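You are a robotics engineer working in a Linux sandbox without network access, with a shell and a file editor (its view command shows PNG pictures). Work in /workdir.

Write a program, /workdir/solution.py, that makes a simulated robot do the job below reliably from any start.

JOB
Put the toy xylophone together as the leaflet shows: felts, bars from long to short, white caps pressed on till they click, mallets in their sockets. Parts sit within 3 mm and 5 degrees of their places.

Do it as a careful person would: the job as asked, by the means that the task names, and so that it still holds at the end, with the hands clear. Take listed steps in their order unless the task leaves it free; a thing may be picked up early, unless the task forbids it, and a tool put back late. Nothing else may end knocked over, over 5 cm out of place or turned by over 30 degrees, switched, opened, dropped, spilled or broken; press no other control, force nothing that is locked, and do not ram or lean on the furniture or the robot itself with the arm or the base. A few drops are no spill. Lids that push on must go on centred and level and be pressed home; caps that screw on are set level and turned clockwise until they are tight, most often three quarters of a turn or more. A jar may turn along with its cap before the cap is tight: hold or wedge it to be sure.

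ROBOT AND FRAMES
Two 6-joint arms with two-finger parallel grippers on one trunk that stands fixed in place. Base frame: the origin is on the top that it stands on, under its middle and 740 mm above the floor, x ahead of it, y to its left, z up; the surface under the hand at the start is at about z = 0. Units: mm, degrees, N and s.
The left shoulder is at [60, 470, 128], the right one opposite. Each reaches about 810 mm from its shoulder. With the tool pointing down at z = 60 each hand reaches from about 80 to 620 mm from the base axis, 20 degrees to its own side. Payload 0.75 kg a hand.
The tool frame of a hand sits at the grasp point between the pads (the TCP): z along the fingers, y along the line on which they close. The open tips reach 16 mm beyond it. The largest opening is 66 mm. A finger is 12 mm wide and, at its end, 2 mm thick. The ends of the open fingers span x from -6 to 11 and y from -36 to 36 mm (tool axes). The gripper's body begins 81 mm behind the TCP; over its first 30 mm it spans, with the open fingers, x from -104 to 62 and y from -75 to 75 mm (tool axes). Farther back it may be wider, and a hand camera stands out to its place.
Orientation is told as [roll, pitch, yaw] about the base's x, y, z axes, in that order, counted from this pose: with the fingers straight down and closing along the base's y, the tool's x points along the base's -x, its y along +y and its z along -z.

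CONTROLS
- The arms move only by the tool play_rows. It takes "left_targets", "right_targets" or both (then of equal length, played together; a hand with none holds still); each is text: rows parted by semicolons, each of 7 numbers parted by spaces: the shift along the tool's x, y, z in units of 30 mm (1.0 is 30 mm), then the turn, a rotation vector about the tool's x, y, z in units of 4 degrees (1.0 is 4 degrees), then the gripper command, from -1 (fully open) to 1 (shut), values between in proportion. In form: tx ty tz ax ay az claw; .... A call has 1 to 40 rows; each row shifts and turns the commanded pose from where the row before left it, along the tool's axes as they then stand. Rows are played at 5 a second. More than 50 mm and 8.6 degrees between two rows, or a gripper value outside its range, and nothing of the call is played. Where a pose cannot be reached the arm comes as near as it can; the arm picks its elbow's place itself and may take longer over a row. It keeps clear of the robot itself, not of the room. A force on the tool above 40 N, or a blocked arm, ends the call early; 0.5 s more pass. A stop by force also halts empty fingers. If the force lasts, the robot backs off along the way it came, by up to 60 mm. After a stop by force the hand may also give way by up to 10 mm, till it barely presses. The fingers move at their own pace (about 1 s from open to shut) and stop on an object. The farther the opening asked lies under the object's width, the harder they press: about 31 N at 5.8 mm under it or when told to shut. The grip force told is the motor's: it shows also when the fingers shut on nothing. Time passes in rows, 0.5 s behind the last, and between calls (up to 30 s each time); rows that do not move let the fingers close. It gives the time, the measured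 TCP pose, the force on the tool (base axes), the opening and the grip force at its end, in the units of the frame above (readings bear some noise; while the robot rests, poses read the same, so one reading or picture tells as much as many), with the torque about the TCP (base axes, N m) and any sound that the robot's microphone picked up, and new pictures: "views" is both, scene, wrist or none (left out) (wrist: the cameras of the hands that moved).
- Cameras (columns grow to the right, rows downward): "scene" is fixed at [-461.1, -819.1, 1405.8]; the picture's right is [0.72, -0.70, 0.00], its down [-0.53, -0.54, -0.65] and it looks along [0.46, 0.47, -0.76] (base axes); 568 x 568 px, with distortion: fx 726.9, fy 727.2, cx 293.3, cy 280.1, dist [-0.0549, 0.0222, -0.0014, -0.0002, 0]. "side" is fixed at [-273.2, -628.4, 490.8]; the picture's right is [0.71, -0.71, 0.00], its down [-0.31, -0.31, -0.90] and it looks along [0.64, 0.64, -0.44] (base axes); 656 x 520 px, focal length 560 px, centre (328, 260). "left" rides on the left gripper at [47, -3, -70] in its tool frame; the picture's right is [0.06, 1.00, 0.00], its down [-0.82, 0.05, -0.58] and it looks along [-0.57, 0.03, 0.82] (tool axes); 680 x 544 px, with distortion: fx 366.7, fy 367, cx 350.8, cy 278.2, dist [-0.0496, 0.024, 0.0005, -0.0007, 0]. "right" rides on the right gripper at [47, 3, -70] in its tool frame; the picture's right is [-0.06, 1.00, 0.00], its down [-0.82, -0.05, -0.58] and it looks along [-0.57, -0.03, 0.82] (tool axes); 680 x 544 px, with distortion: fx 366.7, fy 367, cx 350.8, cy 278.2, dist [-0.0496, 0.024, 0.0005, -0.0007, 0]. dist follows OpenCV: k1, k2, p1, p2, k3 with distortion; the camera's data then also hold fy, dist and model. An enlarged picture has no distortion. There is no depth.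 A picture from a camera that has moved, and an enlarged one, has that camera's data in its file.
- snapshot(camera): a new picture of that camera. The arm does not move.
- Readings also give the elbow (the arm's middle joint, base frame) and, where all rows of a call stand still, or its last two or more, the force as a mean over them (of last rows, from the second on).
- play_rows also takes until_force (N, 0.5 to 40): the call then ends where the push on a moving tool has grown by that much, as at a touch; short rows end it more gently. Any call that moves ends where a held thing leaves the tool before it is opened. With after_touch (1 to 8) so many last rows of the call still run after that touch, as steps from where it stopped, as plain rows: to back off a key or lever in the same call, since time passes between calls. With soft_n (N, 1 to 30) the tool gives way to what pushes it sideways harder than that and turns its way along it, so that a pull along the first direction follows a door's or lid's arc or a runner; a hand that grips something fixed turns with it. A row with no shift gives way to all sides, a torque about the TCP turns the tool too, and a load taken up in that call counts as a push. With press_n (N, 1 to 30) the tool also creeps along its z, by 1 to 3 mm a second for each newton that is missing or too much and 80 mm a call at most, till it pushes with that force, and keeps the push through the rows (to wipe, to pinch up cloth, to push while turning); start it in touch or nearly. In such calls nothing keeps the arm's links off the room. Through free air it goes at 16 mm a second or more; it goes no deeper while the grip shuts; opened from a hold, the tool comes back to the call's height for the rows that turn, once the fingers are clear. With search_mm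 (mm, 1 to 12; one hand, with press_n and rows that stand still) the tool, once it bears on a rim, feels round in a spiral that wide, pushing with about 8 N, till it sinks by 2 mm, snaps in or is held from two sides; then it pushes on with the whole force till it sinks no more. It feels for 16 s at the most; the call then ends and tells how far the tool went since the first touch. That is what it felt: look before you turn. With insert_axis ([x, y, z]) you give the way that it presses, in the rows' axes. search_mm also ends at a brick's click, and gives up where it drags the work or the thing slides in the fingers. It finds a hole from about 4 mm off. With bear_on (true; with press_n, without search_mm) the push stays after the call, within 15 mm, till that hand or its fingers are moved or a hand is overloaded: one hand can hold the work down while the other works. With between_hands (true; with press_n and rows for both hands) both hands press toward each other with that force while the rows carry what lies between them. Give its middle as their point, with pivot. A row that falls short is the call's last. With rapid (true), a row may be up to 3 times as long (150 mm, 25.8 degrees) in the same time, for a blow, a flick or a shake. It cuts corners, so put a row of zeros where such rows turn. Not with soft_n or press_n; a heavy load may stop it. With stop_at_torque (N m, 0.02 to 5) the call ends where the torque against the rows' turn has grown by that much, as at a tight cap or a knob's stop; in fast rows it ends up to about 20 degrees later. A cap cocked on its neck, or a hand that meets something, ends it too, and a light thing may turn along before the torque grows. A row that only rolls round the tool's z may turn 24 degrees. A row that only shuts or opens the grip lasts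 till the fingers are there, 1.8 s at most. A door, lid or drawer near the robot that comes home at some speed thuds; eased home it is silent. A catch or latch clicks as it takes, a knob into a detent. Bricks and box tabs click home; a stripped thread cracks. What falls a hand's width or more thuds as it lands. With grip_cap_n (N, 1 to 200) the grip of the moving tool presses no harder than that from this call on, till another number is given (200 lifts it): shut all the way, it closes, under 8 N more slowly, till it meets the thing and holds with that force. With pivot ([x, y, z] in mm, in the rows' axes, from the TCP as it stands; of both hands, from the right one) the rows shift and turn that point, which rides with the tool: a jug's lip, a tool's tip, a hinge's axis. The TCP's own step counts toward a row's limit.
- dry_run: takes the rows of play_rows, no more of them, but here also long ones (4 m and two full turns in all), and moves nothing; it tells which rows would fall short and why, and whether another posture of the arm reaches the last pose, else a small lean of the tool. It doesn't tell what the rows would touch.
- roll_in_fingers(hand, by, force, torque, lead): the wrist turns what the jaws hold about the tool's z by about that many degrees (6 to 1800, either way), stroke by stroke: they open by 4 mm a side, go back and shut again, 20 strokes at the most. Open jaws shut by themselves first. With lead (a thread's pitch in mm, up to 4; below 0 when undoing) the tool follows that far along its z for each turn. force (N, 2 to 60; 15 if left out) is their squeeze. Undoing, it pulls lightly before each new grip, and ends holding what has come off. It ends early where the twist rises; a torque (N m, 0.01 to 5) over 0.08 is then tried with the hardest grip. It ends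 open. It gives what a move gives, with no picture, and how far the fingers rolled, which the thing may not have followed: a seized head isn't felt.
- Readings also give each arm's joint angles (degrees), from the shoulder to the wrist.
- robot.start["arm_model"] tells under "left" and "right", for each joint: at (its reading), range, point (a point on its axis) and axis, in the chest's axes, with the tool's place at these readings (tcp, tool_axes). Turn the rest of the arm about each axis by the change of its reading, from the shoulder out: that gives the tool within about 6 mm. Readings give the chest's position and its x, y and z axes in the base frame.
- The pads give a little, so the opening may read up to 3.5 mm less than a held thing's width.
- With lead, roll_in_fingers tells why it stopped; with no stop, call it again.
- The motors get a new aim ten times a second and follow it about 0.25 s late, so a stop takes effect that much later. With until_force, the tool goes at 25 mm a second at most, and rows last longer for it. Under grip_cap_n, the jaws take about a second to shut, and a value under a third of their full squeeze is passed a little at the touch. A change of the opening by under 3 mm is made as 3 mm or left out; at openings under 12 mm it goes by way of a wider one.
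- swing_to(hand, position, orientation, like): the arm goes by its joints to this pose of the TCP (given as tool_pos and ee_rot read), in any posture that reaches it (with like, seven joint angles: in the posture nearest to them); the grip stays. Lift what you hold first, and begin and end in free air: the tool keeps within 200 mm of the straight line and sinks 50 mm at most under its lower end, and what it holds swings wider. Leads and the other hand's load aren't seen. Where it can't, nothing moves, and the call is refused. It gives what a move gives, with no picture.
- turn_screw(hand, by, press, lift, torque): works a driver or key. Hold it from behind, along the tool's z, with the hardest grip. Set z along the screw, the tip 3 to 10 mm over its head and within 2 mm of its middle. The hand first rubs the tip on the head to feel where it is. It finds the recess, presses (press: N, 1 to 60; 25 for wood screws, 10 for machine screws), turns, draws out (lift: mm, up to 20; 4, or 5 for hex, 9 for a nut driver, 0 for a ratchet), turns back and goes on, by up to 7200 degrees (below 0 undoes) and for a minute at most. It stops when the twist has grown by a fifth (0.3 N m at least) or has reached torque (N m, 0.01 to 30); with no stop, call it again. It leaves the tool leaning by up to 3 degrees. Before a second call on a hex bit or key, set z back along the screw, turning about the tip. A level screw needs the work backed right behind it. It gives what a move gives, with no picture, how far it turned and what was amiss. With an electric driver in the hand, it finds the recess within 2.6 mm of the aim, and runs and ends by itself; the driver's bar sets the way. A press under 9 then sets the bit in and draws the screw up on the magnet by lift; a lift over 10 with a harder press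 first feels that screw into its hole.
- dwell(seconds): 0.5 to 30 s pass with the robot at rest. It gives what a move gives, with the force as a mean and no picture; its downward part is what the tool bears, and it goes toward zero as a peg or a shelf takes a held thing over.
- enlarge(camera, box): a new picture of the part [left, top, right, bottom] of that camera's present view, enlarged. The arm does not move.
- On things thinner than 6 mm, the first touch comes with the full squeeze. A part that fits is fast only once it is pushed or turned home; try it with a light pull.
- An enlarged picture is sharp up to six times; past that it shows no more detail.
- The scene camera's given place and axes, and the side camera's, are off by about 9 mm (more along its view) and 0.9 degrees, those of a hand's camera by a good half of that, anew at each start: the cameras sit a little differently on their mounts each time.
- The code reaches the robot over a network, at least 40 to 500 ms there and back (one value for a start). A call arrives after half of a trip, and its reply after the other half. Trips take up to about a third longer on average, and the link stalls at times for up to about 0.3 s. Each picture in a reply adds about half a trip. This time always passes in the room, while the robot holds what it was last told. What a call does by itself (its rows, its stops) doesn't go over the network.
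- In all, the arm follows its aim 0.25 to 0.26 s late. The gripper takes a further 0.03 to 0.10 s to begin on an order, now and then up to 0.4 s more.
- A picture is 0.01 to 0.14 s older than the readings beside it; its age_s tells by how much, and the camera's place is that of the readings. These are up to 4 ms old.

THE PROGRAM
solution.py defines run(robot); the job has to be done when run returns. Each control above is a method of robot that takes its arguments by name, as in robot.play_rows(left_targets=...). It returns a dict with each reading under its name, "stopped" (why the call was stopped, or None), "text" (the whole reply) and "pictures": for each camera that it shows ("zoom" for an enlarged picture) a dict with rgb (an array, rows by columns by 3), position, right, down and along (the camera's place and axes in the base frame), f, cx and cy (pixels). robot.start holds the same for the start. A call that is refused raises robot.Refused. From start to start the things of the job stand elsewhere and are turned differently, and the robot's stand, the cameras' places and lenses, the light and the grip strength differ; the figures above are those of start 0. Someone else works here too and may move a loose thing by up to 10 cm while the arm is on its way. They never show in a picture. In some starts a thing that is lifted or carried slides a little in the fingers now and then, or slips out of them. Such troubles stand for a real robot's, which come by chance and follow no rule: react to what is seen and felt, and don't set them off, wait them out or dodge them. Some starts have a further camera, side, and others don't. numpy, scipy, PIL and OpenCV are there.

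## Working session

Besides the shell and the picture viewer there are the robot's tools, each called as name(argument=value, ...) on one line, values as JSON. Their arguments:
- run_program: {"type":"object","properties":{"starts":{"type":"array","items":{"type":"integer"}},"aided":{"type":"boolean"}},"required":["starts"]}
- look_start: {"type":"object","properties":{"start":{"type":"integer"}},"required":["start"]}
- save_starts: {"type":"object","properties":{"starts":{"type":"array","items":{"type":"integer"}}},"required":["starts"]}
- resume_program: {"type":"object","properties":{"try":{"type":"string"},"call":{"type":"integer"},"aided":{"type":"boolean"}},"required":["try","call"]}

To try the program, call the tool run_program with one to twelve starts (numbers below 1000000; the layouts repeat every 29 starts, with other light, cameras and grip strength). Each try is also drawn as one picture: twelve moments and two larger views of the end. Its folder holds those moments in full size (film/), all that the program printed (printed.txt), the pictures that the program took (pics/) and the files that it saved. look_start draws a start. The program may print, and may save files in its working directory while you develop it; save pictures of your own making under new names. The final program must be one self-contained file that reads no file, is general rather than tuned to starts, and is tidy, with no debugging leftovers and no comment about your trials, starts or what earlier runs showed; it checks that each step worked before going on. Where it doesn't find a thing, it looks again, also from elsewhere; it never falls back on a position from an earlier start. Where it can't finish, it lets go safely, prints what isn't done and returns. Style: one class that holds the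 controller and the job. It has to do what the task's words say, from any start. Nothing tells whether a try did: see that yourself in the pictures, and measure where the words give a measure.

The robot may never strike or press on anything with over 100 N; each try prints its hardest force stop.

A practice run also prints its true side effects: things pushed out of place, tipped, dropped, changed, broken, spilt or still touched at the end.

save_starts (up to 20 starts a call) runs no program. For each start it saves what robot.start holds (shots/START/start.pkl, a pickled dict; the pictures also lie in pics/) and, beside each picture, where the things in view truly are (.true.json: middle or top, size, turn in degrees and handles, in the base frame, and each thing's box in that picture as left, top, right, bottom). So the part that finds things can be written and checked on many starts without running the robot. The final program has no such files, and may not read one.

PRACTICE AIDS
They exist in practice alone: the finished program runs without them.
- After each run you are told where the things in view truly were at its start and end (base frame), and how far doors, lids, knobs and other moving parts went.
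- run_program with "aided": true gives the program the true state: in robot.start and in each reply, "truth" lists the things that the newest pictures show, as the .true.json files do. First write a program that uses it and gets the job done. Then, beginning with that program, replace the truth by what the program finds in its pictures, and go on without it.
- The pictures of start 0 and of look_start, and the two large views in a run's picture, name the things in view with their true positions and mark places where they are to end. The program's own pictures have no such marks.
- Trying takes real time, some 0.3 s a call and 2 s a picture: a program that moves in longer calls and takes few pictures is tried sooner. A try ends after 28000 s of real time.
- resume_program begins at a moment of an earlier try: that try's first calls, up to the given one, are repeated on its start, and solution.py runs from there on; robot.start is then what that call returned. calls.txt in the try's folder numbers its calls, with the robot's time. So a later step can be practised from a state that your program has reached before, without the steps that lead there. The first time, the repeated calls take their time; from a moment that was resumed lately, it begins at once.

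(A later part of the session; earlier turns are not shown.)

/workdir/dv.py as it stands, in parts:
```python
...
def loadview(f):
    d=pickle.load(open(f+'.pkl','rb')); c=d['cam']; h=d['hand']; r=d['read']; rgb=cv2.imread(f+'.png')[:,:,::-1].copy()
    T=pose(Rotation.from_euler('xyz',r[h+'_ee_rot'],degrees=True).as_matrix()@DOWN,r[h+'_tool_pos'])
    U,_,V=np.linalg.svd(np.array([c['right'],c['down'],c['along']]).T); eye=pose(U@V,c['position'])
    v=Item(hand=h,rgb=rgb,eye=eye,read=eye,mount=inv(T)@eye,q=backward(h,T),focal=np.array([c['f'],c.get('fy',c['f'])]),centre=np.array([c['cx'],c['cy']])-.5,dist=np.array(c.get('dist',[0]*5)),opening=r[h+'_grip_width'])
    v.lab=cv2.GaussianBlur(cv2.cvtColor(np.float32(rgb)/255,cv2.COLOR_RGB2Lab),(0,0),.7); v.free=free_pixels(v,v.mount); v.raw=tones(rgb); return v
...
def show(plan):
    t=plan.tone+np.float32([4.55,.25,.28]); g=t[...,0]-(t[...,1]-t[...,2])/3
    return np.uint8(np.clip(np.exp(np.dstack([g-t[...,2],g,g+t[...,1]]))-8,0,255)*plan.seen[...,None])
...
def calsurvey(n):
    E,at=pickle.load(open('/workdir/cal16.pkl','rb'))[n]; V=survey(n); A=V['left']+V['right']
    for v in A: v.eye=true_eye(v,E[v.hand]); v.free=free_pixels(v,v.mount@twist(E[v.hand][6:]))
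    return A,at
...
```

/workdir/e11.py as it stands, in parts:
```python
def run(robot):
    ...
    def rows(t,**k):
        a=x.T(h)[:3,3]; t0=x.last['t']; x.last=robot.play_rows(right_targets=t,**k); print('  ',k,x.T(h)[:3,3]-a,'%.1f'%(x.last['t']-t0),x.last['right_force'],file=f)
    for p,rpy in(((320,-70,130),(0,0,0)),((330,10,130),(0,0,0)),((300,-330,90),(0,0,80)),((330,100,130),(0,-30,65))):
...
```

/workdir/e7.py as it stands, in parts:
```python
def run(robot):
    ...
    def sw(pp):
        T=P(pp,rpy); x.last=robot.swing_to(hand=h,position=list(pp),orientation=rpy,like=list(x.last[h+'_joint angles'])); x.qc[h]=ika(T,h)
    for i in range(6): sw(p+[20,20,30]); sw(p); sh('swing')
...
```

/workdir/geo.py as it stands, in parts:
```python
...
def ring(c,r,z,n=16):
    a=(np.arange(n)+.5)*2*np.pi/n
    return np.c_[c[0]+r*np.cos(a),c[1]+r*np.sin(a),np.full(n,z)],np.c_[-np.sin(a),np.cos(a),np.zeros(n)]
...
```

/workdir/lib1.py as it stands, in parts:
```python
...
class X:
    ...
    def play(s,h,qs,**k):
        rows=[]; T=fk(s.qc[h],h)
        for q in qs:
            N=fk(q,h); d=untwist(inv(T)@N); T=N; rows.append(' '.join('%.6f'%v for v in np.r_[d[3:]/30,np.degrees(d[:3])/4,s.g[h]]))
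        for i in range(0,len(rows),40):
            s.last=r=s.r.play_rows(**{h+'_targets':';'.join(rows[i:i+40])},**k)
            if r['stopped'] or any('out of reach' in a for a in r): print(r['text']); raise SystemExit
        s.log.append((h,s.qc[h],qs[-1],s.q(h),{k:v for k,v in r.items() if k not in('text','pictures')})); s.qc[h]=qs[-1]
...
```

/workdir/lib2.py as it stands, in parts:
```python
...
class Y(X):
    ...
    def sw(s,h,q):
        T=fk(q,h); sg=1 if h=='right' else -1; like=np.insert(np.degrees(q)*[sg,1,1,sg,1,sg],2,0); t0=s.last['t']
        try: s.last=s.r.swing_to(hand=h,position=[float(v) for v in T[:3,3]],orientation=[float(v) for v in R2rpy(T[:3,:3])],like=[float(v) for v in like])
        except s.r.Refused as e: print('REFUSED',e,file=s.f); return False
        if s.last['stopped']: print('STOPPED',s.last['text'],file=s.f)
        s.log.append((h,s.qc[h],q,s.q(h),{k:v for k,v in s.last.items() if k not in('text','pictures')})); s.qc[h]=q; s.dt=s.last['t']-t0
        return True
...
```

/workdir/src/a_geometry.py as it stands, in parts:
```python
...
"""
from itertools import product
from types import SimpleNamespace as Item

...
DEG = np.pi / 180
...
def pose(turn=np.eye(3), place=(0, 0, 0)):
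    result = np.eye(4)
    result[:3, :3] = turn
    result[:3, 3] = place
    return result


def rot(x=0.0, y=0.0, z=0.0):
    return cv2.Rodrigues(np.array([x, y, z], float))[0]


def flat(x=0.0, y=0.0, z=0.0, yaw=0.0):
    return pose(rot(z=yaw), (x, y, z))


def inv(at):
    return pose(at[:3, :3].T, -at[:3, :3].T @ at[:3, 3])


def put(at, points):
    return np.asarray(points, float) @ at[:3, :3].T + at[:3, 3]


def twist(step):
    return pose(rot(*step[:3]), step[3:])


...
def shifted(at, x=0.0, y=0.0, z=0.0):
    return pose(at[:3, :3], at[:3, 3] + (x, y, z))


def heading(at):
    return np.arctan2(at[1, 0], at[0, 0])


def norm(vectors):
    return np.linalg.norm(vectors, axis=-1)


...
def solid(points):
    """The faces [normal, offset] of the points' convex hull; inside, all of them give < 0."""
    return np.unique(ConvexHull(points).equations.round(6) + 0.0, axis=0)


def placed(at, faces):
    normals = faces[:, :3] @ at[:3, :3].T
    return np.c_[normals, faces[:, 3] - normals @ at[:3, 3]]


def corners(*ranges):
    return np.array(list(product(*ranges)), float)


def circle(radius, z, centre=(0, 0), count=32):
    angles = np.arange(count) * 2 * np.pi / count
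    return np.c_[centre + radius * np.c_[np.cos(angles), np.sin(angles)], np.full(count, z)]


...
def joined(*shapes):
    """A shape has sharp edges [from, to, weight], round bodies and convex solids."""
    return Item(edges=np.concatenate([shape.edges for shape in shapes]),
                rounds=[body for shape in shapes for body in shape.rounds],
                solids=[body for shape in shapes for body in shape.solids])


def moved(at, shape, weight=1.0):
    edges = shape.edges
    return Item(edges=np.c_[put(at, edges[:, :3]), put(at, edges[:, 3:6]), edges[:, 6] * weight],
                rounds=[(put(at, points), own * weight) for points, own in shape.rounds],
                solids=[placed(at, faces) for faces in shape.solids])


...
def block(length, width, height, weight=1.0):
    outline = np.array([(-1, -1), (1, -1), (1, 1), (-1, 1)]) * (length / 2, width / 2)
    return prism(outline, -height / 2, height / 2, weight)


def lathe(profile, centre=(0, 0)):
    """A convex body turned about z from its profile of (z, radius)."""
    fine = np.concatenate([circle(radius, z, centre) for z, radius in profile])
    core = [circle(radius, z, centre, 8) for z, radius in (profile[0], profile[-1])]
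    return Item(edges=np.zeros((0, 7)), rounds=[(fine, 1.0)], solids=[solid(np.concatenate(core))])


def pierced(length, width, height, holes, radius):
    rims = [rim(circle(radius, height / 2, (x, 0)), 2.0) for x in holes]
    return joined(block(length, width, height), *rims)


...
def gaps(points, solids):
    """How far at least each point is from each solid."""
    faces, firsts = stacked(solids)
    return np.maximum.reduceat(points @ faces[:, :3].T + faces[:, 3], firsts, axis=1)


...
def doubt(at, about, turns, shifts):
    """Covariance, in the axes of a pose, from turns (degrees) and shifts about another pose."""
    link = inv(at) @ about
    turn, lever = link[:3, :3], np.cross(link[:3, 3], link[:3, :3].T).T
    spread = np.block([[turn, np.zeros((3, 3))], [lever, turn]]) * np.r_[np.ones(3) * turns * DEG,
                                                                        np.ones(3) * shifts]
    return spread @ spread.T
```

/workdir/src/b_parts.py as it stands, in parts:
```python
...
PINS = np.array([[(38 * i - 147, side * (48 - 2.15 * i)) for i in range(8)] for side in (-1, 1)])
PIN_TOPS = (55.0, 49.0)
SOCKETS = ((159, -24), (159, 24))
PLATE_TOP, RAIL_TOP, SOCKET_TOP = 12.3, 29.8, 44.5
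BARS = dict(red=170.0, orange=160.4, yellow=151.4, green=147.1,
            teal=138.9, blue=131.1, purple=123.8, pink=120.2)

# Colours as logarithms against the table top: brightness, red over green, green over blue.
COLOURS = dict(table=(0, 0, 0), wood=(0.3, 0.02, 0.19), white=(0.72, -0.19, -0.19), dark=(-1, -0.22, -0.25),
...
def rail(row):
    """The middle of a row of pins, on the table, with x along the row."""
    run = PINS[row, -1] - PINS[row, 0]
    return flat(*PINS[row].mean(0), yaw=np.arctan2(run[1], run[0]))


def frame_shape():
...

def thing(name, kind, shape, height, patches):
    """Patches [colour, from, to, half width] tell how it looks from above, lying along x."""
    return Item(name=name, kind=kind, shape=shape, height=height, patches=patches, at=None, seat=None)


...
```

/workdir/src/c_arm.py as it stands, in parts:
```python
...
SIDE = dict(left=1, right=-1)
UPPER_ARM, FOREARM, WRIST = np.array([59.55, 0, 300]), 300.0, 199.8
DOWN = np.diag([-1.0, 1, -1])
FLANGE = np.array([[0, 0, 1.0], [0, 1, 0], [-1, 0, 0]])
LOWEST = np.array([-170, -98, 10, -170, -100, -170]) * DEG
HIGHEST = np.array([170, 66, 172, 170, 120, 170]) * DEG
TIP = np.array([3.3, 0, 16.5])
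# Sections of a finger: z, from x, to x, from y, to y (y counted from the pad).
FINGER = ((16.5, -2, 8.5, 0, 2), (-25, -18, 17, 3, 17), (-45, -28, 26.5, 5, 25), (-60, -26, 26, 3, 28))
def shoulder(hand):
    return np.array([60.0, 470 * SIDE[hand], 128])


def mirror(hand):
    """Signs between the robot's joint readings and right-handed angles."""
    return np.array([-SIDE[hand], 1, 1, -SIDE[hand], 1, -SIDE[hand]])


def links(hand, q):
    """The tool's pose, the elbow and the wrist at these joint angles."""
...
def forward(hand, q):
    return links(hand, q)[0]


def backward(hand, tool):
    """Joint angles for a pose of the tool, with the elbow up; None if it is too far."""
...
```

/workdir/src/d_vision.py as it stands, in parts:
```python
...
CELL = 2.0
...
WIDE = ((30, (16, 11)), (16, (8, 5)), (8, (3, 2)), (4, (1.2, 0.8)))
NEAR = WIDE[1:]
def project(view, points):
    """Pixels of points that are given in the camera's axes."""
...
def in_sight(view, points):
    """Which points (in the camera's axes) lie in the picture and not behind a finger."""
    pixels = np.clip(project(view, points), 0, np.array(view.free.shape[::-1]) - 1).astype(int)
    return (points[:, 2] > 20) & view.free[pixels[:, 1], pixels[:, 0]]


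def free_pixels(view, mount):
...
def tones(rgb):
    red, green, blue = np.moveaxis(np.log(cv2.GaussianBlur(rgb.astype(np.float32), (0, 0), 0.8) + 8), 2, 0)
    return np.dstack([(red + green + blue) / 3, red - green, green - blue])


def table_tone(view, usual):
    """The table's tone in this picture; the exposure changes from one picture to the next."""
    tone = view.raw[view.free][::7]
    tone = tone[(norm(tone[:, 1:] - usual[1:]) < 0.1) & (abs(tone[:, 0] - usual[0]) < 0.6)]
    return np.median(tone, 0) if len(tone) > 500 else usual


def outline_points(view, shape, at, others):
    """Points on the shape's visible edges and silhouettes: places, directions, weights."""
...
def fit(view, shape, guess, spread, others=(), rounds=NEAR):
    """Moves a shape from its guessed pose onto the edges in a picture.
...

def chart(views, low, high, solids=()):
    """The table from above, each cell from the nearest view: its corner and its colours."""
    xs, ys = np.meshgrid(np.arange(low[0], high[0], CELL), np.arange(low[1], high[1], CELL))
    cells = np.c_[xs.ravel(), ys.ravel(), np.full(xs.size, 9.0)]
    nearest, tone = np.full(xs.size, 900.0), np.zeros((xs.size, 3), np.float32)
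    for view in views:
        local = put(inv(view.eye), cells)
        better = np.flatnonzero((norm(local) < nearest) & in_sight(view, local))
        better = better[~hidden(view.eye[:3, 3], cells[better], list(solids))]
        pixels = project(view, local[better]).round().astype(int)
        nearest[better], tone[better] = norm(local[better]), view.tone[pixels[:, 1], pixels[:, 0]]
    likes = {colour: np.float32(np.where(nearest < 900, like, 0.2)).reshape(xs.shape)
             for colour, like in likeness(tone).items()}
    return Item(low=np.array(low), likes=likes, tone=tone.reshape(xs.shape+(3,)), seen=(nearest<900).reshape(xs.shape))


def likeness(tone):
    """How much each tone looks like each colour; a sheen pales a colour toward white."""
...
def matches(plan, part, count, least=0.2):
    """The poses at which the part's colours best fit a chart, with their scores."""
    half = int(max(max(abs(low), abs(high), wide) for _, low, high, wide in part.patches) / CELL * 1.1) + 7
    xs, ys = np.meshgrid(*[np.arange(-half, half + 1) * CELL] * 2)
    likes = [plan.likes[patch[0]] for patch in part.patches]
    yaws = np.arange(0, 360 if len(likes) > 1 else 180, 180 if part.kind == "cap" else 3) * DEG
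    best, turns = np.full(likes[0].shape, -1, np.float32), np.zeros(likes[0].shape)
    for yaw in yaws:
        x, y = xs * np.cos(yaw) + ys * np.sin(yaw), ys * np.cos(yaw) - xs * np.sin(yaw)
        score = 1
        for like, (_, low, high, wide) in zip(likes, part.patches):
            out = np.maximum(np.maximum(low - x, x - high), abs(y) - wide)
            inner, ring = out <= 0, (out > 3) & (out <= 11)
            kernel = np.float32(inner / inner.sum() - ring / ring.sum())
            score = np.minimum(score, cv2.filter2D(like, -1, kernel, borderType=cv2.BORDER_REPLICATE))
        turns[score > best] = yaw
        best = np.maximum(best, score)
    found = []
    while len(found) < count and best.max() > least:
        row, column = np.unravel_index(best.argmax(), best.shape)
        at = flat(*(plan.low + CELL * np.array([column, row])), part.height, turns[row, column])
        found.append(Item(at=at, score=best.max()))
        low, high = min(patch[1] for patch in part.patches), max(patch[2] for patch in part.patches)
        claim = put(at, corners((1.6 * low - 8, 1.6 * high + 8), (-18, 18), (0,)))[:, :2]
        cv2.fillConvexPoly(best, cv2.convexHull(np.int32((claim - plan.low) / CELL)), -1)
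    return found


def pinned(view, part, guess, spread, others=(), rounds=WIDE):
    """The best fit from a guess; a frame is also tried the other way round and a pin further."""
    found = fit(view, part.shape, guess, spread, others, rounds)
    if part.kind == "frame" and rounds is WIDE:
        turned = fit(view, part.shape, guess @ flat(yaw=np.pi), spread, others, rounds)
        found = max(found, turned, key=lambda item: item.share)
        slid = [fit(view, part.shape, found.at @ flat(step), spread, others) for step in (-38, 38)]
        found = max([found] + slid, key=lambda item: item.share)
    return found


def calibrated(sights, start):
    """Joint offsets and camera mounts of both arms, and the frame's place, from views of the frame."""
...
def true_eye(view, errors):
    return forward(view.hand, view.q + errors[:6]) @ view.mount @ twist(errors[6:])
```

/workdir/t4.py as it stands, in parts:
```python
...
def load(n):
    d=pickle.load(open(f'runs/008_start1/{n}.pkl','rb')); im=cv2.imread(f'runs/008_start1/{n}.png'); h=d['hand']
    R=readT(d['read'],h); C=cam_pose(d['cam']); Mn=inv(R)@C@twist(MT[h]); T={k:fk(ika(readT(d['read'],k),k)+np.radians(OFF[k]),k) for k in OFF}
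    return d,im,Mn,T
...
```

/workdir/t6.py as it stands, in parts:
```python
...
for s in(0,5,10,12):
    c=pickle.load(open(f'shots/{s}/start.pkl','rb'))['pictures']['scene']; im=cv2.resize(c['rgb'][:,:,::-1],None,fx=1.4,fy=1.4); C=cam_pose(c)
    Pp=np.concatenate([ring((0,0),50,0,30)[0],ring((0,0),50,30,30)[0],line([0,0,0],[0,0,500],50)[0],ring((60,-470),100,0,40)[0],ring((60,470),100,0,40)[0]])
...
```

View /workdir/v/m.png

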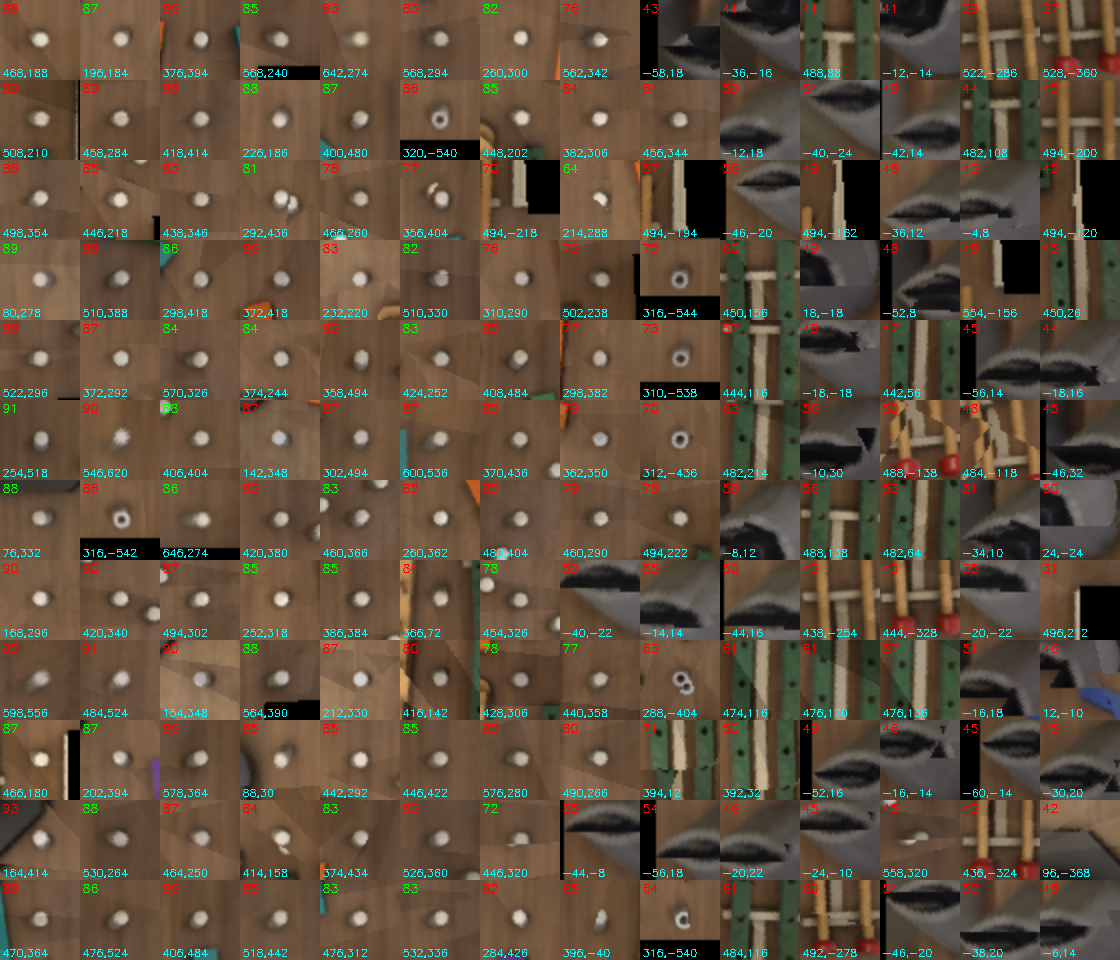

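```bash
cd /workdir && cat e10.py | head -40; sed -n 1,30p e9.py | grep -n "grip\|play" | head
```

```text
def run(robot):
    np.set_printoptions(suppress=True,linewidth=200,formatter={'float':lambda x:'%5.2f'%x})
    x=Y(robot,dict(left=[0]*6,right=[0]*6)); f=x.f; D=[]
    x.sw('left',ika(P([250,330,200],[0,0,0]),'left'))
    for h,sy in(('right',1),('left',-1)):
      for p,rpy in(((320,-70,100),(0,0,0)),((330,20,100),(0,0,0)),((330,45,100),(0,0,0)),((300,-330,60),(0,0,80)),((330,20,100),(0,-25,0)),((330,100,100),(0,-30,65)),((420,0,110),(0,25,-90)),((250,-200,100),(0,0,130)),((330,-130,130),(0,55,-110))):
        p=np.array(p)*[1,sy,1]; rpy=np.array(rpy)*[sy,1,sy]
        T=P(p,rpy); qt=ika(T,h)
        if ika(P(p+[0,0,40],rpy),h) is None or abs(qt[5])>3: continue
        print(h,p,rpy,'q',np.degrees(qt),file=f)
        x.sw(h,ika(P(p+[0,0,35],rpy),h))
        lag=np.radians([0,-.8,0,0,-.2,0]); off=np.zeros(3); turn=np.eye(3)
        for k in range(3):
            if k: p=p+np.random.uniform(-2,2,3)*[1,1,0]
            E=[]
            for i,dz in enumerate((18,12,9,6,3,0,-3,-7,-12)):
                T=P(p+[0,0,dz],rpy); x.sw(h,ika(pose(turn@T[:3,:3],T[:3,3]+off),h)+lag); M_=x.T(h); e=M_[:3,3]-T[:3,3]; a=Rot.from_matrix(M_[:3,:3]@T[:3,:3].T).as_rotvec()
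                if i: off-=e*[.6,.6,.5]
                E.append(np.r_[e,np.degrees(a)])
            turn=rot(-a)@turn
            E=np.array(E); D.append((h,k,E)); print('   xy',np.hypot(E[:,0],E[:,1]),'z',E[:,2],'ang',E[5,3:],file=f)
        x.sw(h,ika(P(p+[0,0,35],rpy),h))
      x.sw(h,ika(P([250,-330*sy,200],[0,0,0]),h))
    f.close(); pickle.dump(D,open('D.pkl','wb')); x.done()
```

```bash
cd /workdir && python - <<'E'
s=open('src/b_parts.py').read()
a=s.index('def thing(')
s=s[:a]+'''def thing(name, kind, shape, height, patches, **more):
    """Patches [colour, from, to, half width] tell how it looks from above, lying along x."""
    return Item(name=name, kind=kind, shape=shape, height=height, patches=patches, at=None, done=False, **more)


def frame():
    return thing("frame", "frame", frame_shape(), 0.0, [("wood", -174, 174, 56)])


def leaflet():
    """It stands on its lower edge, along x, and leans back toward y."""
    sheet = moved(pose(rot(x=60 * DEG), (0, -4, 2)) @ flat(y=148.5), block(420, 297, 0.5))
    return thing("leaflet", "leaflet", sheet, 0.0, [("white", -210, 210, 6)])


def grasp(along, depth, lean):
    """The tool in a part's axes, closing along y, with the finger tips at [along, 0, depth]."""
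    return pose(rot(y=lean * DEG) @ DOWN, (along, 0, depth)) @ pose(place=-TIP)


def spine(low, high, radius):
    """Balls [x, y, z, radius] that cover a long part."""
    return np.array([(x, 0, 0, radius) for x in np.linspace(low, high, int((high - low) / 12) + 2)])


# A part has a seat in the frame's axes, meets its pins or socket an entry's height above that,
# looks the same after any of its turns, and can be put down in any of its rests.

def felt(row):
    shape = pierced(292, 16, 5, (np.arange(8) - 3.5) * norm(PINS[0, 1] - PINS[0, 0]), 3.65)
    return thing(f"felt {row + 1}", "felt", shape, 12.5, [("felt", -146, 146, 8)], width=16, gape=29,
                 seat=shifted(rail(row), z=RAIL_TOP + 2.5), entry=PIN_TOPS[row] - RAIL_TOP, lead=(0, 0, 0),
                 turns=[flat(), flat(yaw=np.pi)], rests=[flat(z=2.5)], balls=spine(-140, 140, 8),
                 grasps=[grasp(along, -3 + abs(lean) / 13, lean) for along in range(-60, 61, 30)
                         for lean in (-35, -25, -12, 0, 12, 25, 35)])


def bar(index):
    colour, length = list(BARS.items())[index]
    return thing(f"{colour} bar", "bar", pierced(length, 24, 10, PINS[:, index, 1], 3.5), 5.0,
                 [(colour, -length / 2, length / 2, 12)], width=24, gape=40,
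                 seat=flat(PINS[0, index, 0], 0, RAIL_TOP + 10, np.pi / 2), entry=PIN_TOPS[0] - RAIL_TOP - 5,
                 lead=(0, 0, 0), turns=[flat(), flat(yaw=np.pi)], rests=[flat(z=5)],
                 balls=spine(8 - length / 2, length / 2 - 8, 12),
                 grasps=[grasp(-6, -2 + abs(lean) / 13, lean) for lean in range(-40, 41, 10)])


def cap(index):
    return thing(f"cap {index + 1}", "cap", lathe([(-7, 7), (5.5, 7), (6.6, 6.5), (7, 5.5)]), 7.0,
                 [("white", -7, 7, 7)], width=14, gape=30, seat=flat(*PINS[0, index], RAIL_TOP + 22),
                 entry=PIN_TOPS[0] - RAIL_TOP - 15, lead=(0, 0, -7),
                 turns=[flat(yaw=yaw * DEG) for yaw in range(0, 360, 15)],
                 rests=[flat(z=7), pose(rot(y=90 * DEG), (0, 0, 7))], balls=np.array([(0, 0, 0, 10.0)]),
                 grasps=[grasp(0, -1, lean) for lean in (-135, -45, -30, -15, 0, 15, 30, 45, 135)])


def mallet(index):
    """It lies along x, with the head toward +x and its origin 57 mm from the shaft's end."""
    shaft = lathe([(-57, 4.3), (-56, 5), (73, 5)])
    head = lathe([(73, 8.5), (77, 11), (91, 11), (95, 8.5)])
    return thing(f"mallet {index + 1}", "mallet", moved(pose(rot(y=90 * DEG)), joined(shaft, head)), 15.0,
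                 [("wood", -57, 73, 5), ("red", 73, 95, 11)], width=10, gape=24,
                 seat=pose(rot(y=-90 * DEG), (*SOCKETS[index], PLATE_TOP + 57)), entry=SOCKET_TOP - PLATE_TOP,
                 lead=(-57, 0, 0), turns=[pose(rot(x=roll * DEG)) for roll in range(0, 360, 15)],
                 rests=[pose(rot(y=-2.6 * DEG), (0, 0, 7.6))], balls=np.r_[spine(-53, 70, 6), [(84, 0, 0, 14)]],
                 grasps=[grasp(0, -3.5, lean) for lean in (20, 30, 40, 50)])
'''
s=s.replace('''# Colours as''','''# The tool's axes when it points down, and the middle of the finger tips in them.
DOWN = np.diag([-1.0, 1, -1])
TIP = np.array([3.3, 0, 16.5])

# Colours as''')
open('src/b_parts.py','w').write(s)
s=open('src/c_arm.py').read()
s=s.replace("DOWN = np.diag([-1.0, 1, -1])\n","").replace("TIP = np.array([3.3, 0, 16.5])\n","")
s+='''

@lru_cache
def hand_balls(opening):
    """Balls [x, y, z, radius] that cover the hand with some room to spare, in the tool's axes."""
    sections, balls = np.array(FINGER)[::-1], []
    for z in (16.5, 11, 4, -4, -14, -25, -36, -47, -60):
        x0, x1, y0, y1 = (np.interp(z, sections[:, 0], column) for column in sections[:, 1:].T)
        balls += [(x, side * (opening / 2 + y), z, min(5, (16.5 - z) / 9))
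                  for x in (x0, (x0 + x1) / 2, x1) for y in (y0, y1) for side in (-1, 1)]
    balls += [(x, y, -84, 17) for x in (-16, 13) for y in np.linspace(-64, 64, 7)]
    balls += [(0, 0, -125, 52), (0, 0, -160, 52), (52, 0, -80, 20), (-85, 15, -113, 38), (-85, -15, -113, 38)]
    return np.array(balls)


def arm_balls(hand, q, carried):
    """Balls that cover the arm, and those that it carries, in the base frame."""
    tool, elbow, wrist = links(hand, q)
    corner = shoulder(hand) + rot(z=q[0]) @ rot(y=q[1]) @ (0, 0, UPPER_ARM[2])
    arm = np.r_[np.linspace(wrist, elbow, 7), np.linspace(corner, (corner + shoulder(hand)) / 2, 3)]
    return np.r_[put(tool, carried[:, :3]), arm], np.r_[carried[:, 3], np.full(len(arm), 48.0)]


def clearance(hand, q, carried, solids):
    points, radii = arm_balls(hand, q, carried)
    return (gaps(points, solids) - radii[:, None]).min(0)


def trailing(hand, q, change):
    """How far the command must lead each joint to bring it to q by this change."""
    reach = norm(forward(hand, q)[:2, 3] - shoulder(hand)[:2])
    rising = np.array([0.15, -0.1 - max(0, reach - 480) / 250, 0.05, 0.15, 0.2, 0.2])
    falling = np.array([-0.15, -0.004 * reach, -0.75, -0.15, -0.3, -0.2])
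    return (falling + (rising - falling) * np.clip(0.5 + change / (0.2 * DEG), 0, 1)) * DEG


def own_body():
    """The table and those parts of the robot that stand still."""
    def column(place, radius, top):
        return solid(np.r_[circle(radius, 0, place, 8), circle(radius, top, place, 8)])
    pole = solid(np.r_[circle(34, 60, (0, 0), 8), circle(34, 700, (-220, 0), 8)])
    feet = [column(shoulder(hand)[:2], *size) for hand in HANDS for size in ((106, 22), (62, 165))]
    return [np.array([[0, 0, 1.0, 0]]), column((0, 0), 58, 100), pole] + feet
'''
open('src/c_arm.py','w').write(s)
s=open('src/a_geometry.py').read()
s=s.replace("from itertools import product\n","import heapq\nfrom functools import lru_cache\nfrom itertools import product\n")
open('src/a_geometry.py','w').write(s)
s=open('src/d_vision.py').read()
s=s.replace("def chart(views, low, high, solids=()):","def chart(views, low, high, solids=(), level=9.0):").replace("np.full(xs.size, 9.0)","np.full(xs.size, level)")
s=s.replace("360 if len(likes) > 1 else 180","360 if len(likes) > 1 or part.kind == \"frame\" else 180")
s=s.replace('''        turns[score > best] = yaw
''','''        if part.kind == "cap":
            around = cv2.filter2D(plan.likes["table"], -1, np.float32(ring / ring.sum()))
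            score = np.minimum(score, np.minimum(1.3 * around, cv2.erode(likes[0], np.ones((2, 2)))))
        turns[score > best] = yaw
''')
s=s.replace('''def pinned(''','''def coloured(view, part, at):
    """How well the part's colours show where it is said to be, from 0 to 1."""
    shares = []
    for colour, low, high, wide in part.patches:
        spots = corners(np.linspace(low + 4, high - 4, 15), (-0.6 * wide, 0.6 * wide), (min(wide / 3, 2.5),))
        local = put(inv(view.eye) @ at, spots)
        pixels = project(view, local[in_sight(view, local)]).round().astype(int)
        if len(pixels) > 5:
            shares.append(likeness(view.tone[pixels[:, 1], pixels[:, 0]])[colour].mean())
    return min(shares, default=0.0)


def pinned(''')
open('src/d_vision.py','w').write(s)
E
cat > src/e_job.py <<'E'


# ---------------------------------------------------------------- the job

LOCKED = 0.6            # the share of an outline that must match in a picture
LOOK_BACK, HOVER = 95.0, 30.0
AREA = ((-80, -540), (780, 780))


class Assembler:
    """Drives both arms and builds the xylophone. A step that goes wrong raises RuntimeError."""

    def __init__(self, robot):
        self.robot, self.reading = robot, robot.start
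        self.errors = {hand: np.zeros(12) for hand in HANDS}
        self.aim = {hand: self.joints(hand) for hand in HANDS}
        self.claw = {hand: -1.0 for hand in HANDS}
        self.usual_tone = {}
        self.frame, self.leaflet = frame(), leaflet()
        self.parts = ([felt(i) for i in range(2)] + [bar(i) for i in range(8)]
                      + [cap(i) for i in range(8)] + [mallet(i) for i in range(2)])
        self.room, self.open_table = own_body(), None
        self.working, self.held = None, None

    # ------------------------------------------------------------ readings and motion

    def act(self, control, **arguments):
        try:
            self.reading = getattr(self.robot, control)(**arguments)
        except self.robot.Refused as refusal:
            raise RuntimeError(f"refused: {refusal}") from None
        if self.reading["stopped"]:
            self.aim = {hand: self.joints(hand) for hand in HANDS}
            raise RuntimeError(f"stopped: {self.reading['stopped']}")

    def joints(self, hand):
        turn = Rotation.from_euler("xyz", self.reading[hand + "_ee_rot"], degrees=True).as_matrix()
        q = backward(hand, pose(turn @ DOWN, self.reading[hand + "_tool_pos"]))
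        return np.delete(self.reading[hand + "_joint angles"], 2) * mirror(hand) * DEG if q is None else q

    def tool(self, hand):
        """Where the tool truly is."""
        return forward(hand, self.joints(hand) + self.errors[hand][:6])

    def opening(self, hand):
        return self.reading[hand + "_grip_width"]

    def posture(self, hand, tool):
        q = backward(hand, tool)
        if q is None:
            raise RuntimeError("out of reach")
        return q

    def swing(self, hand, q):
        """Commands the joints, as they read, to q."""
        tool = forward(hand, q)
        angles = Rotation.from_matrix(tool[:3, :3] @ DOWN).as_euler("xyz", degrees=True)
        self.aim[hand] = q
        self.act("swing_to", hand=hand, position=tool[:3, 3].tolist(), orientation=angles.tolist(),
                 like=np.insert(q * mirror(hand) / DEG, 2, 0).tolist())

    def reach(self, hand, q):
        """Brings the joints truly to q, allowing for their offsets and friction."""
        q = q - self.errors[hand][:6]
        self.swing(hand, q + trailing(hand, q, q - self.joints(hand)))

    def move(self, hand, tool):
        self.reach(hand, self.posture(hand, tool))

    def travel(self, hand, tool):
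        """Goes to a pose of the tool by a way that is free."""
        here = self.joints(hand) + self.errors[hand][:6]
        for goal in self.route(hand, here, self.posture(hand, tool)):
            pieces = int(abs((goal - here) / (30, 30, 30, 50, 40, 100)).max() / DEG) + 1
            for q in np.linspace(here, goal, pieces + 1)[1:]:
                self.reach(hand, q)
            here = goal

    def rise(self, hand, height):
        """Goes straight up from where the tool is, as far as it can."""
        start = self.tool(hand)
        for step in np.linspace(0, height, int(height / 45) + 2)[1:]:
            q = backward(hand, shifted(start, z=step))
            if q is not None:
                self.reach(hand, q)

    def glide(self, hand, goal, entry=0.0, lead=(0, 0, 0), give=4.5):
        """Lowers the tool in short steps, keeping its lead point on the line down to the goal.

        A touch is expected below the height entry. Gives the height at which the tool ended.
        """
        q = self.posture(hand, goal)
        lag = trailing(hand, q, q - self.posture(hand, shifted(goal, z=8))) - self.errors[hand][:6]
        target, pivot = put(goal, lead), pose(place=lead)
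        level = height = put(self.tool(hand), lead)[2] - target[2]
        bias, turn, slack = np.zeros(2), np.eye(3), 0.0
        while height > 0.4:
            free = height > entry + 1.5
            level -= min(height, 6 if height > entry + 16 or height < entry - 6 else 3 if height > entry + 4 else 2)
            aim = pose(turn @ goal[:3, :3], target + (*bias, level)) @ inv(pivot)
            self.swing(hand, self.posture(hand, aim) + lag)
            tool = self.tool(hand)
            miss = put(tool, lead) - target
            height = miss[2]
            if height - level - (0 if free else slack) > (16 if free else give):
                break
            if height > entry + 1.5:
                slack = height - level
                turn = rot(*0.5 * Rotation.from_matrix(goal[:3, :3] @ tool[:3, :3].T).as_rotvec()) @ turn
            bias -= (0.5 if height > entry - 2 else 0.25) * miss[:2]
        return height

    def grip(self, hand, opening):
        self.claw[hand] = 1 - opening / 33
        self.act("play_rows", **{hand + "_targets": ";".join([f"0 0 0 0 0 0 {self.claw[hand]:.3f}"] * 3)})

    def engage(self, hand):
        """Gives the work to one hand; the other one waits at its side of the table."""
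        if self.working not in (None, hand):
            self.travel(self.working, pose(DOWN, (280, 440 * SIDE[self.working], 300)))
        self.working = hand

    # ------------------------------------------------------------ seeing

    def look(self, hand):
        picture = self.robot.snapshot(camera=hand)["pictures"][hand]
        rgb, q = np.asarray(picture["rgb"]), self.joints(hand)
        axes = Rotation.from_matrix(np.array([picture["right"], picture["down"], picture["along"]]).T)
        view = Item(hand=hand, q=q, rgb=rgb, raw=tones(rgb), opening=self.opening(hand),
                    mount=inv(forward(hand, q)) @ pose(axes.as_matrix(), picture["position"]),
                    focal=np.array([picture["f"], picture.get("fy", picture["f"])]),
                    centre=np.array([picture["cx"], picture["cy"]]) - 0.5, dist=picture.get("dist", [0] * 5),
                    lab=cv2.GaussianBlur(cv2.cvtColor(np.float32(rgb) / 255, cv2.COLOR_RGB2Lab), (0, 0), 0.7))
        return self.settle(view)

    def settle(self, view):
        """Brings a view up to date with what is known of its camera."""
        errors = self.errors[view.hand]
        view.eye, view.free = true_eye(view, errors), free_pixels(view, view.mount @ twist(errors[6:]))
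        if view.hand in self.usual_tone:
            view.tone = view.raw - table_tone(view, self.usual_tone[view.hand])
        return view

    def pan(self, hand, place, yaws):
        """Pictures all round from one place above the table."""
        views = []
        for yaw in yaws:
            self.travel(hand, pose(rot(z=-SIDE[hand] * yaw * DEG) @ DOWN, place))
            views.append(self.look(hand))
        return views

    def survey(self):
        """Looks over the whole table, calibrates the arms and finds everything."""
        views = []
        for hand in HANDS:
            self.travel(hand, pose(DOWN, (290, 300 * SIDE[hand], 330)))
        for hand in HANDS:
            own = self.pan(hand, (290, 300 * SIDE[hand], 330), range(-100, 201, 50))
            self.usual_tone[hand] = np.median([view.raw[:150:3, ::3] for view in own], (0, 1, 2))
            views += [self.settle(view) for view in own]
        sights = self.first_sights(views)
        self.map_room(views)
        self.working = HANDS[1]
        for hand in HANDS:
            self.engage(hand)
            for tool in self.viewpoints(hand, 7):
                self.travel(hand, tool)
                view = self.look(hand)
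                found = self.spot(view, self.frame, doubt(self.frame.at, view.eye, 1.0, 6))
                if found:
                    sights.append((view, found))
            self.calibrate(sights, views)
        self.find_parts(views + [self.settle(view) for view, _ in sights], self.map_room(views))

    def first_sights(self, views):
        """Finds the frame in the pictures of the uncalibrated cameras, and calibrates on them."""
        for rough in matches(chart(views, *AREA), self.frame, 3, 0.1):
            middle, sights = rough.at[:2, 3], []
            for view in views:
                if in_sight(view, put(inv(view.eye) @ flat(*middle), circle(80, 10))).mean() > 0.35:
                    for match in matches(chart([view], middle - 260, middle + 260), self.frame, 1, 0.1):
                        found = pinned(view, self.frame, match.at, doubt(match.at, match.at, 3, 12))
                        sights += [(view, found)] * int(found.share > LOCKED + 0.03)
            if sights:
                self.calibrate(sights, views)
                return sights
        raise RuntimeError("the frame is not in sight")

    def calibrate(self, sights, views):
        """Fits both arms to the sights of the frame, leaving out those that disagree."""
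        while True:
            last = sights[-1][1].at
            self.errors, self.frame.at, misfits = calibrated(sights, flat(*last[:2, 3], 0, heading(last)))
            if misfits.max() < 8 or len(sights) < 3:
                break
            del sights[misfits.argmax()]
        for view in views:
            self.settle(view)

    def map_room(self, views):
        """Finds the leaflet and the ends of the table; gives the chart of what lies between."""
        plan, sheet, found = chart(views, *AREA), self.leaflet, []
        for match in matches(plan, sheet, 3):
            guess = match.at if match.at[:2, 1] @ match.at[:2, 3] > 0 else match.at @ flat(yaw=np.pi)
            for view in sorted(views, key=lambda one: -len(outline_points(one, sheet.shape, guess, [])[0]))[:4]:
                seen = fit(view, sheet.shape, guess, doubt(guess, guess, (0.7, 0.7, 4), (20, 12, 3)), [], WIDE)
                found.append((seen.share ** 2 * seen.count * match.score, seen.at))
        self.room = own_body()
        if found:
            sheet.at = max(found, key=lambda item: item[0])[1]
            ends = (-216, 216)
            self.room.append(solid(put(sheet.at, np.r_[corners(ends, (-9, 190), (0,)), corners(ends, (143, 160), (264,))])))
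        plan = chart(views, *AREA, self.room[1:])
        table = plan.likes["table"] > 0.4
        ahead, left = (plan.low[axis] + CELL * np.flatnonzero(table.sum(axis) * CELL > 200).max() for axis in (0, 1))
        self.room += [np.array([[-1.0, 0, 0, ahead]]), np.array([[0, -1.0, 0, left - 10]]),
                      np.array([[0, 0.7, 0.7, 0.7 * 500]])]
        return plan

    def find_parts(self, views, plan):
        """Gives each part its pose; like parts go to the seats that lie in the same order."""
        for kind, axis in (("felt", 0), ("cap", 1), ("mallet", 0)):
            alike = sorted((part for part in self.parts if part.kind == kind),
                           key=lambda part: self.seat(part)[axis, 3])
            found = sorted(matches(plan, alike[0], len(alike), 0.3), key=lambda match: match.at[axis, 3])
            for part, match in zip(alike, found):
                part.at = match.at
        for part in self.parts:
            if part.kind == "bar":
                part.at = next((match.at for match in matches(plan, part, 1, 0.35)), None)
        table = np.uint8(cv2.medianBlur(plan.likes["table"], 5) > 0.3)
        for part in self.parts:
            if part.at is not None and part.kind in ("bar", "cap"):
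                _, low, high, wide = part.patches[0]
                patch = put(part.at, corners((low - 16, high + 16), (-wide - 16, wide + 16), (0,)))[:, :2]
                cv2.fillConvexPoly(table, cv2.convexHull(np.int32((patch - plan.low) / CELL)), 1)
        self.open_table = cv2.distanceTransform(table, cv2.DIST_L2, 3) * CELL

    def seat(self, part):
        return self.frame.at @ part.seat

    def solids(self, *without):
        """The solids of the frame and of the parts that lie or sit somewhere."""
        things = [item for item in [self.frame] + self.parts if not any(item is other for other in without)]
        return [placed(at, faces) for item in things for at in [self.seat(item) if item.done else item.at]
                if at is not None for faces in item.shape.solids]

    def spot(self, view, part, spread, radius=130):
        """The part in this picture, at its known pose or else within a radius of it; None if it is not."""
        others = self.solids(part)
        guesses, searched = [(part.at, spread, NEAR), (part.at, spread, WIDE)], False
        while guesses:
            guess, spread, rounds = guesses.pop(0)
            found = pinned(view, part, guess, spread, others, rounds)
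            if found.share > LOCKED and found.count > 25 and (part is self.frame or coloured(view, part, found.at) > 0.3):
                return found
            if not guesses and not searched and radius:
                middle, searched = part.at[:2, 3], True
                plan = chart([view], middle - radius - 150, middle + radius + 150, self.room[1:])
                guesses = [(match.at, doubt(match.at, match.at, (1, 1, 4), (8, 8, 3)), WIDE)
                           for match in matches(plan, part, 6) if self.unclaimed(part, match.at, radius)]
        return None

    def unclaimed(self, part, at, radius):
        """Whether a pose is near the part's last one and not that of a like part."""
        return norm(at[:2, 3] - part.at[:2, 3]) < radius and all(
            norm(at[:2, 3] - other.at[:2, 3]) > 14 for other in self.parts
            if other is not part and other.kind == part.kind and other.at is not None)
E
cat > src/f_plan.py <<'E'

    # ------------------------------------------------------------ planning

    def carried(self, hand):
        """Balls over the hand and what it holds, in the tool's axes."""
        balls = hand_balls(round(self.opening(hand)))
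        if self.held and self.held.hand == hand:
            own = self.held.part.balls
            balls = np.r_[balls, np.c_[put(self.held.at, own[:, :3]), own[:, 3]]]
        return balls

    def route(self, hand, start, goal):
        """Postures that lead from start to goal with room to spare."""
        balls, solids = self.carried(hand), self.room + self.solids()
        margins = np.minimum(22, np.minimum(*(clearance(hand, q, balls, solids) for q in (start, goal))) - 3)

        def free(first, last):
            count = int(norm((last - first) * (600, 600, 450, 250, 250, 150)) / 14) + 2
            return all((clearance(hand, q, balls, solids) > margins).all() for q in np.linspace(first, last, count))

        chance = np.random.default_rng(0)
        nodes = [start, goal] + [backward(hand, shifted(forward(hand, q), z=height))
                                 for q in (start, (start + goal) / 2, goal) for height in (40, 90, 170)]
        nodes += [start + (goal - start) * chance.random(6) + chance.normal((0, -0.35, 0, 0, 0, 0), 0.22)
                  for _ in range(60)]
        nodes = nodes[:2] + [q for q in nodes[2:] if q is not None and (q > LOWEST).all() and (q < HIGHEST).all()
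                             and q[4] > 12 * DEG and (clearance(hand, q, balls, solids) > margins).all()]
        queue, reached = [(0.0, 0.0, [0])], set()
        while queue:
            _, length, way = heapq.heappop(queue)
            if way[-1] in reached or len(way) > 1 and not free(nodes[way[-2]], nodes[way[-1]]):
                continue
            if way[-1] == 1:
                return [nodes[index] for index in way[1:]]
            reached.add(way[-1])
            for index in set(range(len(nodes))) - reached:
                further = length + norm(nodes[index] - nodes[way[-1]]) + 0.1
                heapq.heappush(queue, (further + norm(goal - nodes[index]), further, way + [index]))
        raise RuntimeError("no free way")

    def strain(self, hand, tools, opening, solids):
        """How awkward it is for the hand to work at these poses; infinite if it cannot."""
        tool = tools[0]
        if tool[2, 2] > -np.cos(72 * DEG):
            return np.inf
        postures = [backward(hand, one) for one in tools]
        if any(q is None or (q < LOWEST).any() or (q > HIGHEST).any() for q in postures):
            return np.inf
        span = max(norm(links(hand, q)[2] - shoulder(hand)) for q in postures)
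        wrist = min(q[4] for q in postures) / DEG
        if span > 594 or wrist < 14 or np.ptp(postures, axis=0).max() > 1:
            return np.inf
        spare = np.inf
        for q in postures:
            room = clearance(hand, q, hand_balls(opening), solids)
            if room.min() < 0:
                return np.inf
            spare = min(spare, room[1:].min())
        return ((np.arccos(-tool[2, 2]) / (28 * DEG)) ** 2 + 4 * min(tool[2, 0], 0) ** 2 + 6 / (1 + spare / 2)
                + (max(0, span - 520) / 40) ** 2 + (max(0, 32 - wrist) / 8) ** 2)

    def viewpoints(self, hand, count):
        """Poses that look at the frame from postures as unlike as can be."""
        chance, solids, choices = np.random.default_rng(1), self.room + self.solids(), []
        for _ in range(600):
            turn = rot(*chance.normal(0, 0.35, 2), 0) @ rot(z=chance.uniform(-np.pi, np.pi)) @ DOWN
            target = put(self.frame.at, (chance.uniform(-110, 110), 0, 30))
            tool = pose(turn, target - turn @ (-20, 0, chance.uniform(130, 190)))
            if tool[2, 3] > 150 and self.strain(hand, [tool, shifted(tool, 25, z=-25)], 66, solids) < 6:
                choices.append((backward(hand, tool), tool))
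        chosen = choices[:1]
        while 0 < len(chosen) < min(count, len(choices)):
            chosen.append(max(choices, key=lambda one: min(norm((one[0] - q) * (2, 2, 2, 2, 2, 1)) for q, _ in chosen)))
        return [tool for _, tool in sorted(chosen, key=lambda one: one[0][5])]

    def access(self, hand, part, at, grip, solids, picking):
        """The least strain, and the tool's pose, with which this grip reaches the part at this pose."""
        best = (np.inf, None)
        for turn in part.turns:
            tool = at @ turn @ grip
            if abs(tool[2, 1]) < 0.14:
                far = tool @ flat(z=-LOOK_BACK) if picking else shifted(tool, z=part.entry + HOVER + 20)
                tools = [shifted(tool, z=1.5), shifted(tool, z=HOVER), far]
                cost = self.strain(hand, tools, part.gape if picking else part.width + 8, solids)
                best = min(best, (cost + 300 * tool[2, 1] ** 2, tool), key=lambda one: one[0])
        return best

    def plan(self, part):
        """The next carry of a part: hand, pose to grip it, and where to put it (None for its seat)."""
        solids = self.room + self.solids(part)
        ways = {}
        for picking, at in ((True, part.at), (False, self.seat(part))):
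            ways[picking] = [Item(hand=hand, grip=grip, tool=tool, cost=cost + (grip[0, 3] / 70) ** 2 / 2)
                             for hand in HANDS for grip in part.grasps
                             for cost, tool in [self.access(hand, part, at, grip, solids, picking)]]
        cost, pick = min(((a.cost + b.cost, a) for a, b in zip(ways[True], ways[False])), key=lambda one: one[0])
        best = Item(cost=cost, hand=pick.hand, tool=pick.tool, stop=None)
        picks, places = (sorted((way for way in ways[key] if way.cost < np.inf), key=lambda way: way.cost)[:5]
                         for key in (True, False))
        if picks and places and cost > picks[0].cost + places[0].cost + 9:
            for stop in self.stops(part, solids, 60 if cost < np.inf else 400):
                down = [(way.cost + self.access(way.hand, part, stop, way.grip, solids, False)[0], way) for way in picks]
                first, pick = min(down, key=lambda one: one[0])
                if first + places[0].cost + 7 < best.cost:
                    second = min(way.cost + self.access(way.hand, part, stop, way.grip, solids, True)[0] for way in places)
                    if first + second + 7 < best.cost:
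                        best = Item(cost=first + second + 7, hand=pick.hand, tool=pick.tool, stop=stop)
                if best.cost < picks[0].cost + places[0].cost + 7 + 1.5 * (2 + 5 * (part.kind == "mallet")):
                    break
        if best.cost == np.inf:
            raise RuntimeError("neither hand can bring it to its place")
        return best

    def stops(self, part, solids, count):
        """Free places on the table where the part can wait for another grip, the handiest first."""
        yaws = (0,) if part.kind == "cap" and part.at[2, 2] > 0 else range(0, 360 if part.kind != "bar" else 180, 30)
        places = sorted(product(range(110, 460, 25), range(-250, 251, 25)), key=lambda xy: np.hypot(xy[0] - 190, xy[1] * 1.5))
        for place, yaw in product(places, yaws):
            at = flat(*place, yaw=yaw * DEG) @ part.rests[-1 if part.at[2, 2] < 0 else 0]
            points = put(at, part.balls[:, :3])
            cells = np.int32((points[:, :2] - AREA[0]) / CELL).clip(0)
            room = np.minimum(self.open_table[cells[:, 1], cells[:, 0]], gaps(points, solids[1:]).min(1))
            if (room - part.balls[:, 3]).min() > 18 and count > 0:
                count -= 1
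                yield at
E
cat > t10.py <<'E'
import sys
from dv import *
exec(open('src/e_job.py').read()+open('src/f_plan.py').read())
class R: start=pickle.load(open('shots/0/start.pkl','rb'))
for n in map(int,sys.argv[1:]):
    A,at=calsurvey(n); J=Assembler(R); J.frame.at=at; t=time.time(); p=J.map_room(A); J.find_parts(A,p)
    print(n,'walls',J.room[-3][0,3],J.room[-2][0,3],'missing',[q.name for q in J.parts if q.at is None],len(J.viewpoints('left',7)),len(J.viewpoints('right',7)),'%.0fs'%(time.time()-t)); msg=''; t=time.time()
    cv2.imwrite(f'v/open{n}.png',np.where((J.open_table==0)[...,None],show(p)//2+np.uint8([0,0,100]),show(p))[::-1])
    for q in J.parts:
        try:
            b=J.plan(q); msg+=' %s%s%.0f/%.0f'%(q.kind[0],b.hand[0].upper(),b.cost,np.arccos(-b.tool[2,2])/DEG)
            if b.stop is not None:
                q.at=b.stop; b=J.plan(q); msg+='>%s%.0f'%(b.hand[0].upper(),b.cost)+'!'*(b.stop is not None)
        except RuntimeError as e: msg+=' '+q.kind[0]+'FAIL'
        q.done=True
    print('  ',msg,'%.0fs'%(time.time()-t))
E
(python t10.py 0 2 8 16 > v/a.txt 2>&1 & python t10.py 5 14 20 26 > v/b.txt 2>&1; wait); cat v/a.txt v/b.txt
```

```text
0 walls 756.0 668.0 missing [] 7 7 16s
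    fR5/25 fL8/25 bR9/0>L2 bL2/0 bR10/0>L2 bL2/0 bL3/10 bR3/10 bL9/30 bR2/0 cL1/0 cL2/0 cL1/0 cL2/15 cL4/30 cL3/15 cL4/15 cL5/30 mR9/40 mR9/40 5s
2 walls 708.0 586.0 missing [] 7 7 16s
    fL4/12 fL4/12 bR9/0>L1 bL2/0 bR5/10 bL3/0 bL4/10 bR5/0 bL15/30>R4 bR2/0 cL2/0 cL1/0 cL2/0 cL2/0 cL2/15 cL3/15 cL4/30 cL8/30 mR9/40 mR9/40 8s
8 walls 750.0 768.0 missing [] 7 7 15s
    fL4/12 fL3/0 bR1/10 bL3/10 bR9/30 bL2/0 bL2/0 bL6/20 bL2/0 bR10/0>L2 cL4/15 cL3/15 cL2/15 cL2/0 cL2/0 cL1/0 cL2/15 cL2/0 mR23/20>L10 mR22/20>L11 5s
16 walls 760.0 768.0 missing [] 7 7 16s
    fL3/0 fL4/12 bL1/0 bL2/0 bL11/30 bL2/0 bL2/0 bL6/10 bL2/0 bR4/10 cL2/15 cL1/0 cL3/15 cL2/0 cL2/0 cL2/0 cL2/0 cL5/15 mR9/40 mR8/40 5s
5 walls 754.0 768.0 missing [] 7 7 16s
    fL4/12 fL4/12 bR9/0>L1 bL2/0 bR10/0>L2 bL2/0 bL3/0 bR3/0 bL6/10 bR2/0 cL2/0 cL1/0 cL1/0 cL3/15 cL2/0 cL2/15 cL3/15 cL4/15 mR9/40 mR8/40 6s
14 walls 734.0 600.0 missing [] 7 7 15s
    fL4/12 fL5/12 bR12/20>L1 bL2/0 bR6/10 bL5/20 bL3/10 bR2/0 bR8/20 bR2/0 cL2/0 cL2/0 cL2/0 cL2/0 cL2/0 cL2/15 cL9/15 cR3/0 mR9/40 mR8/40 6s
20 walls 698.0 608.0 missing [] 7 7 16s
    fL3/0 fL3/12 bR10/0>L2 bL2/0 bR11/0>L3 bL2/0 bL3/0 bR2/0 bL5/10 bR2/0 cL1/0 cL2/0 cL2/15 cL2/0 cL2/15 cL2/0 cL3/15 cR5/15 mR9/40 mR9/40 6s
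26 walls 758.0 652.0 missing [] 7 7 16s
    fR7/25 fL5/12 bR1/0 bL5/10 bR2/0 bL2/0 bL2/0 bR12/10>L3 bL2/0 bR11/0>L2 cL9/30 cL3/15 cL3/15 cL2/0 cL1/0 cL2/0 cL1/0 cL1/0 mR13/40 mR11/40 5s
```

```bash
cd /workdir && python -c "
import cv2,numpy as np
cv2.imwrite('v/m.png',cv2.resize(np.hstack([cv2.imread(f'v/open{n}.png') for n in (0,2,14,26)]),None,fx=.85,fy=.85,interpolation=cv2.INTER_AREA))"
```

```text
(no output)
```

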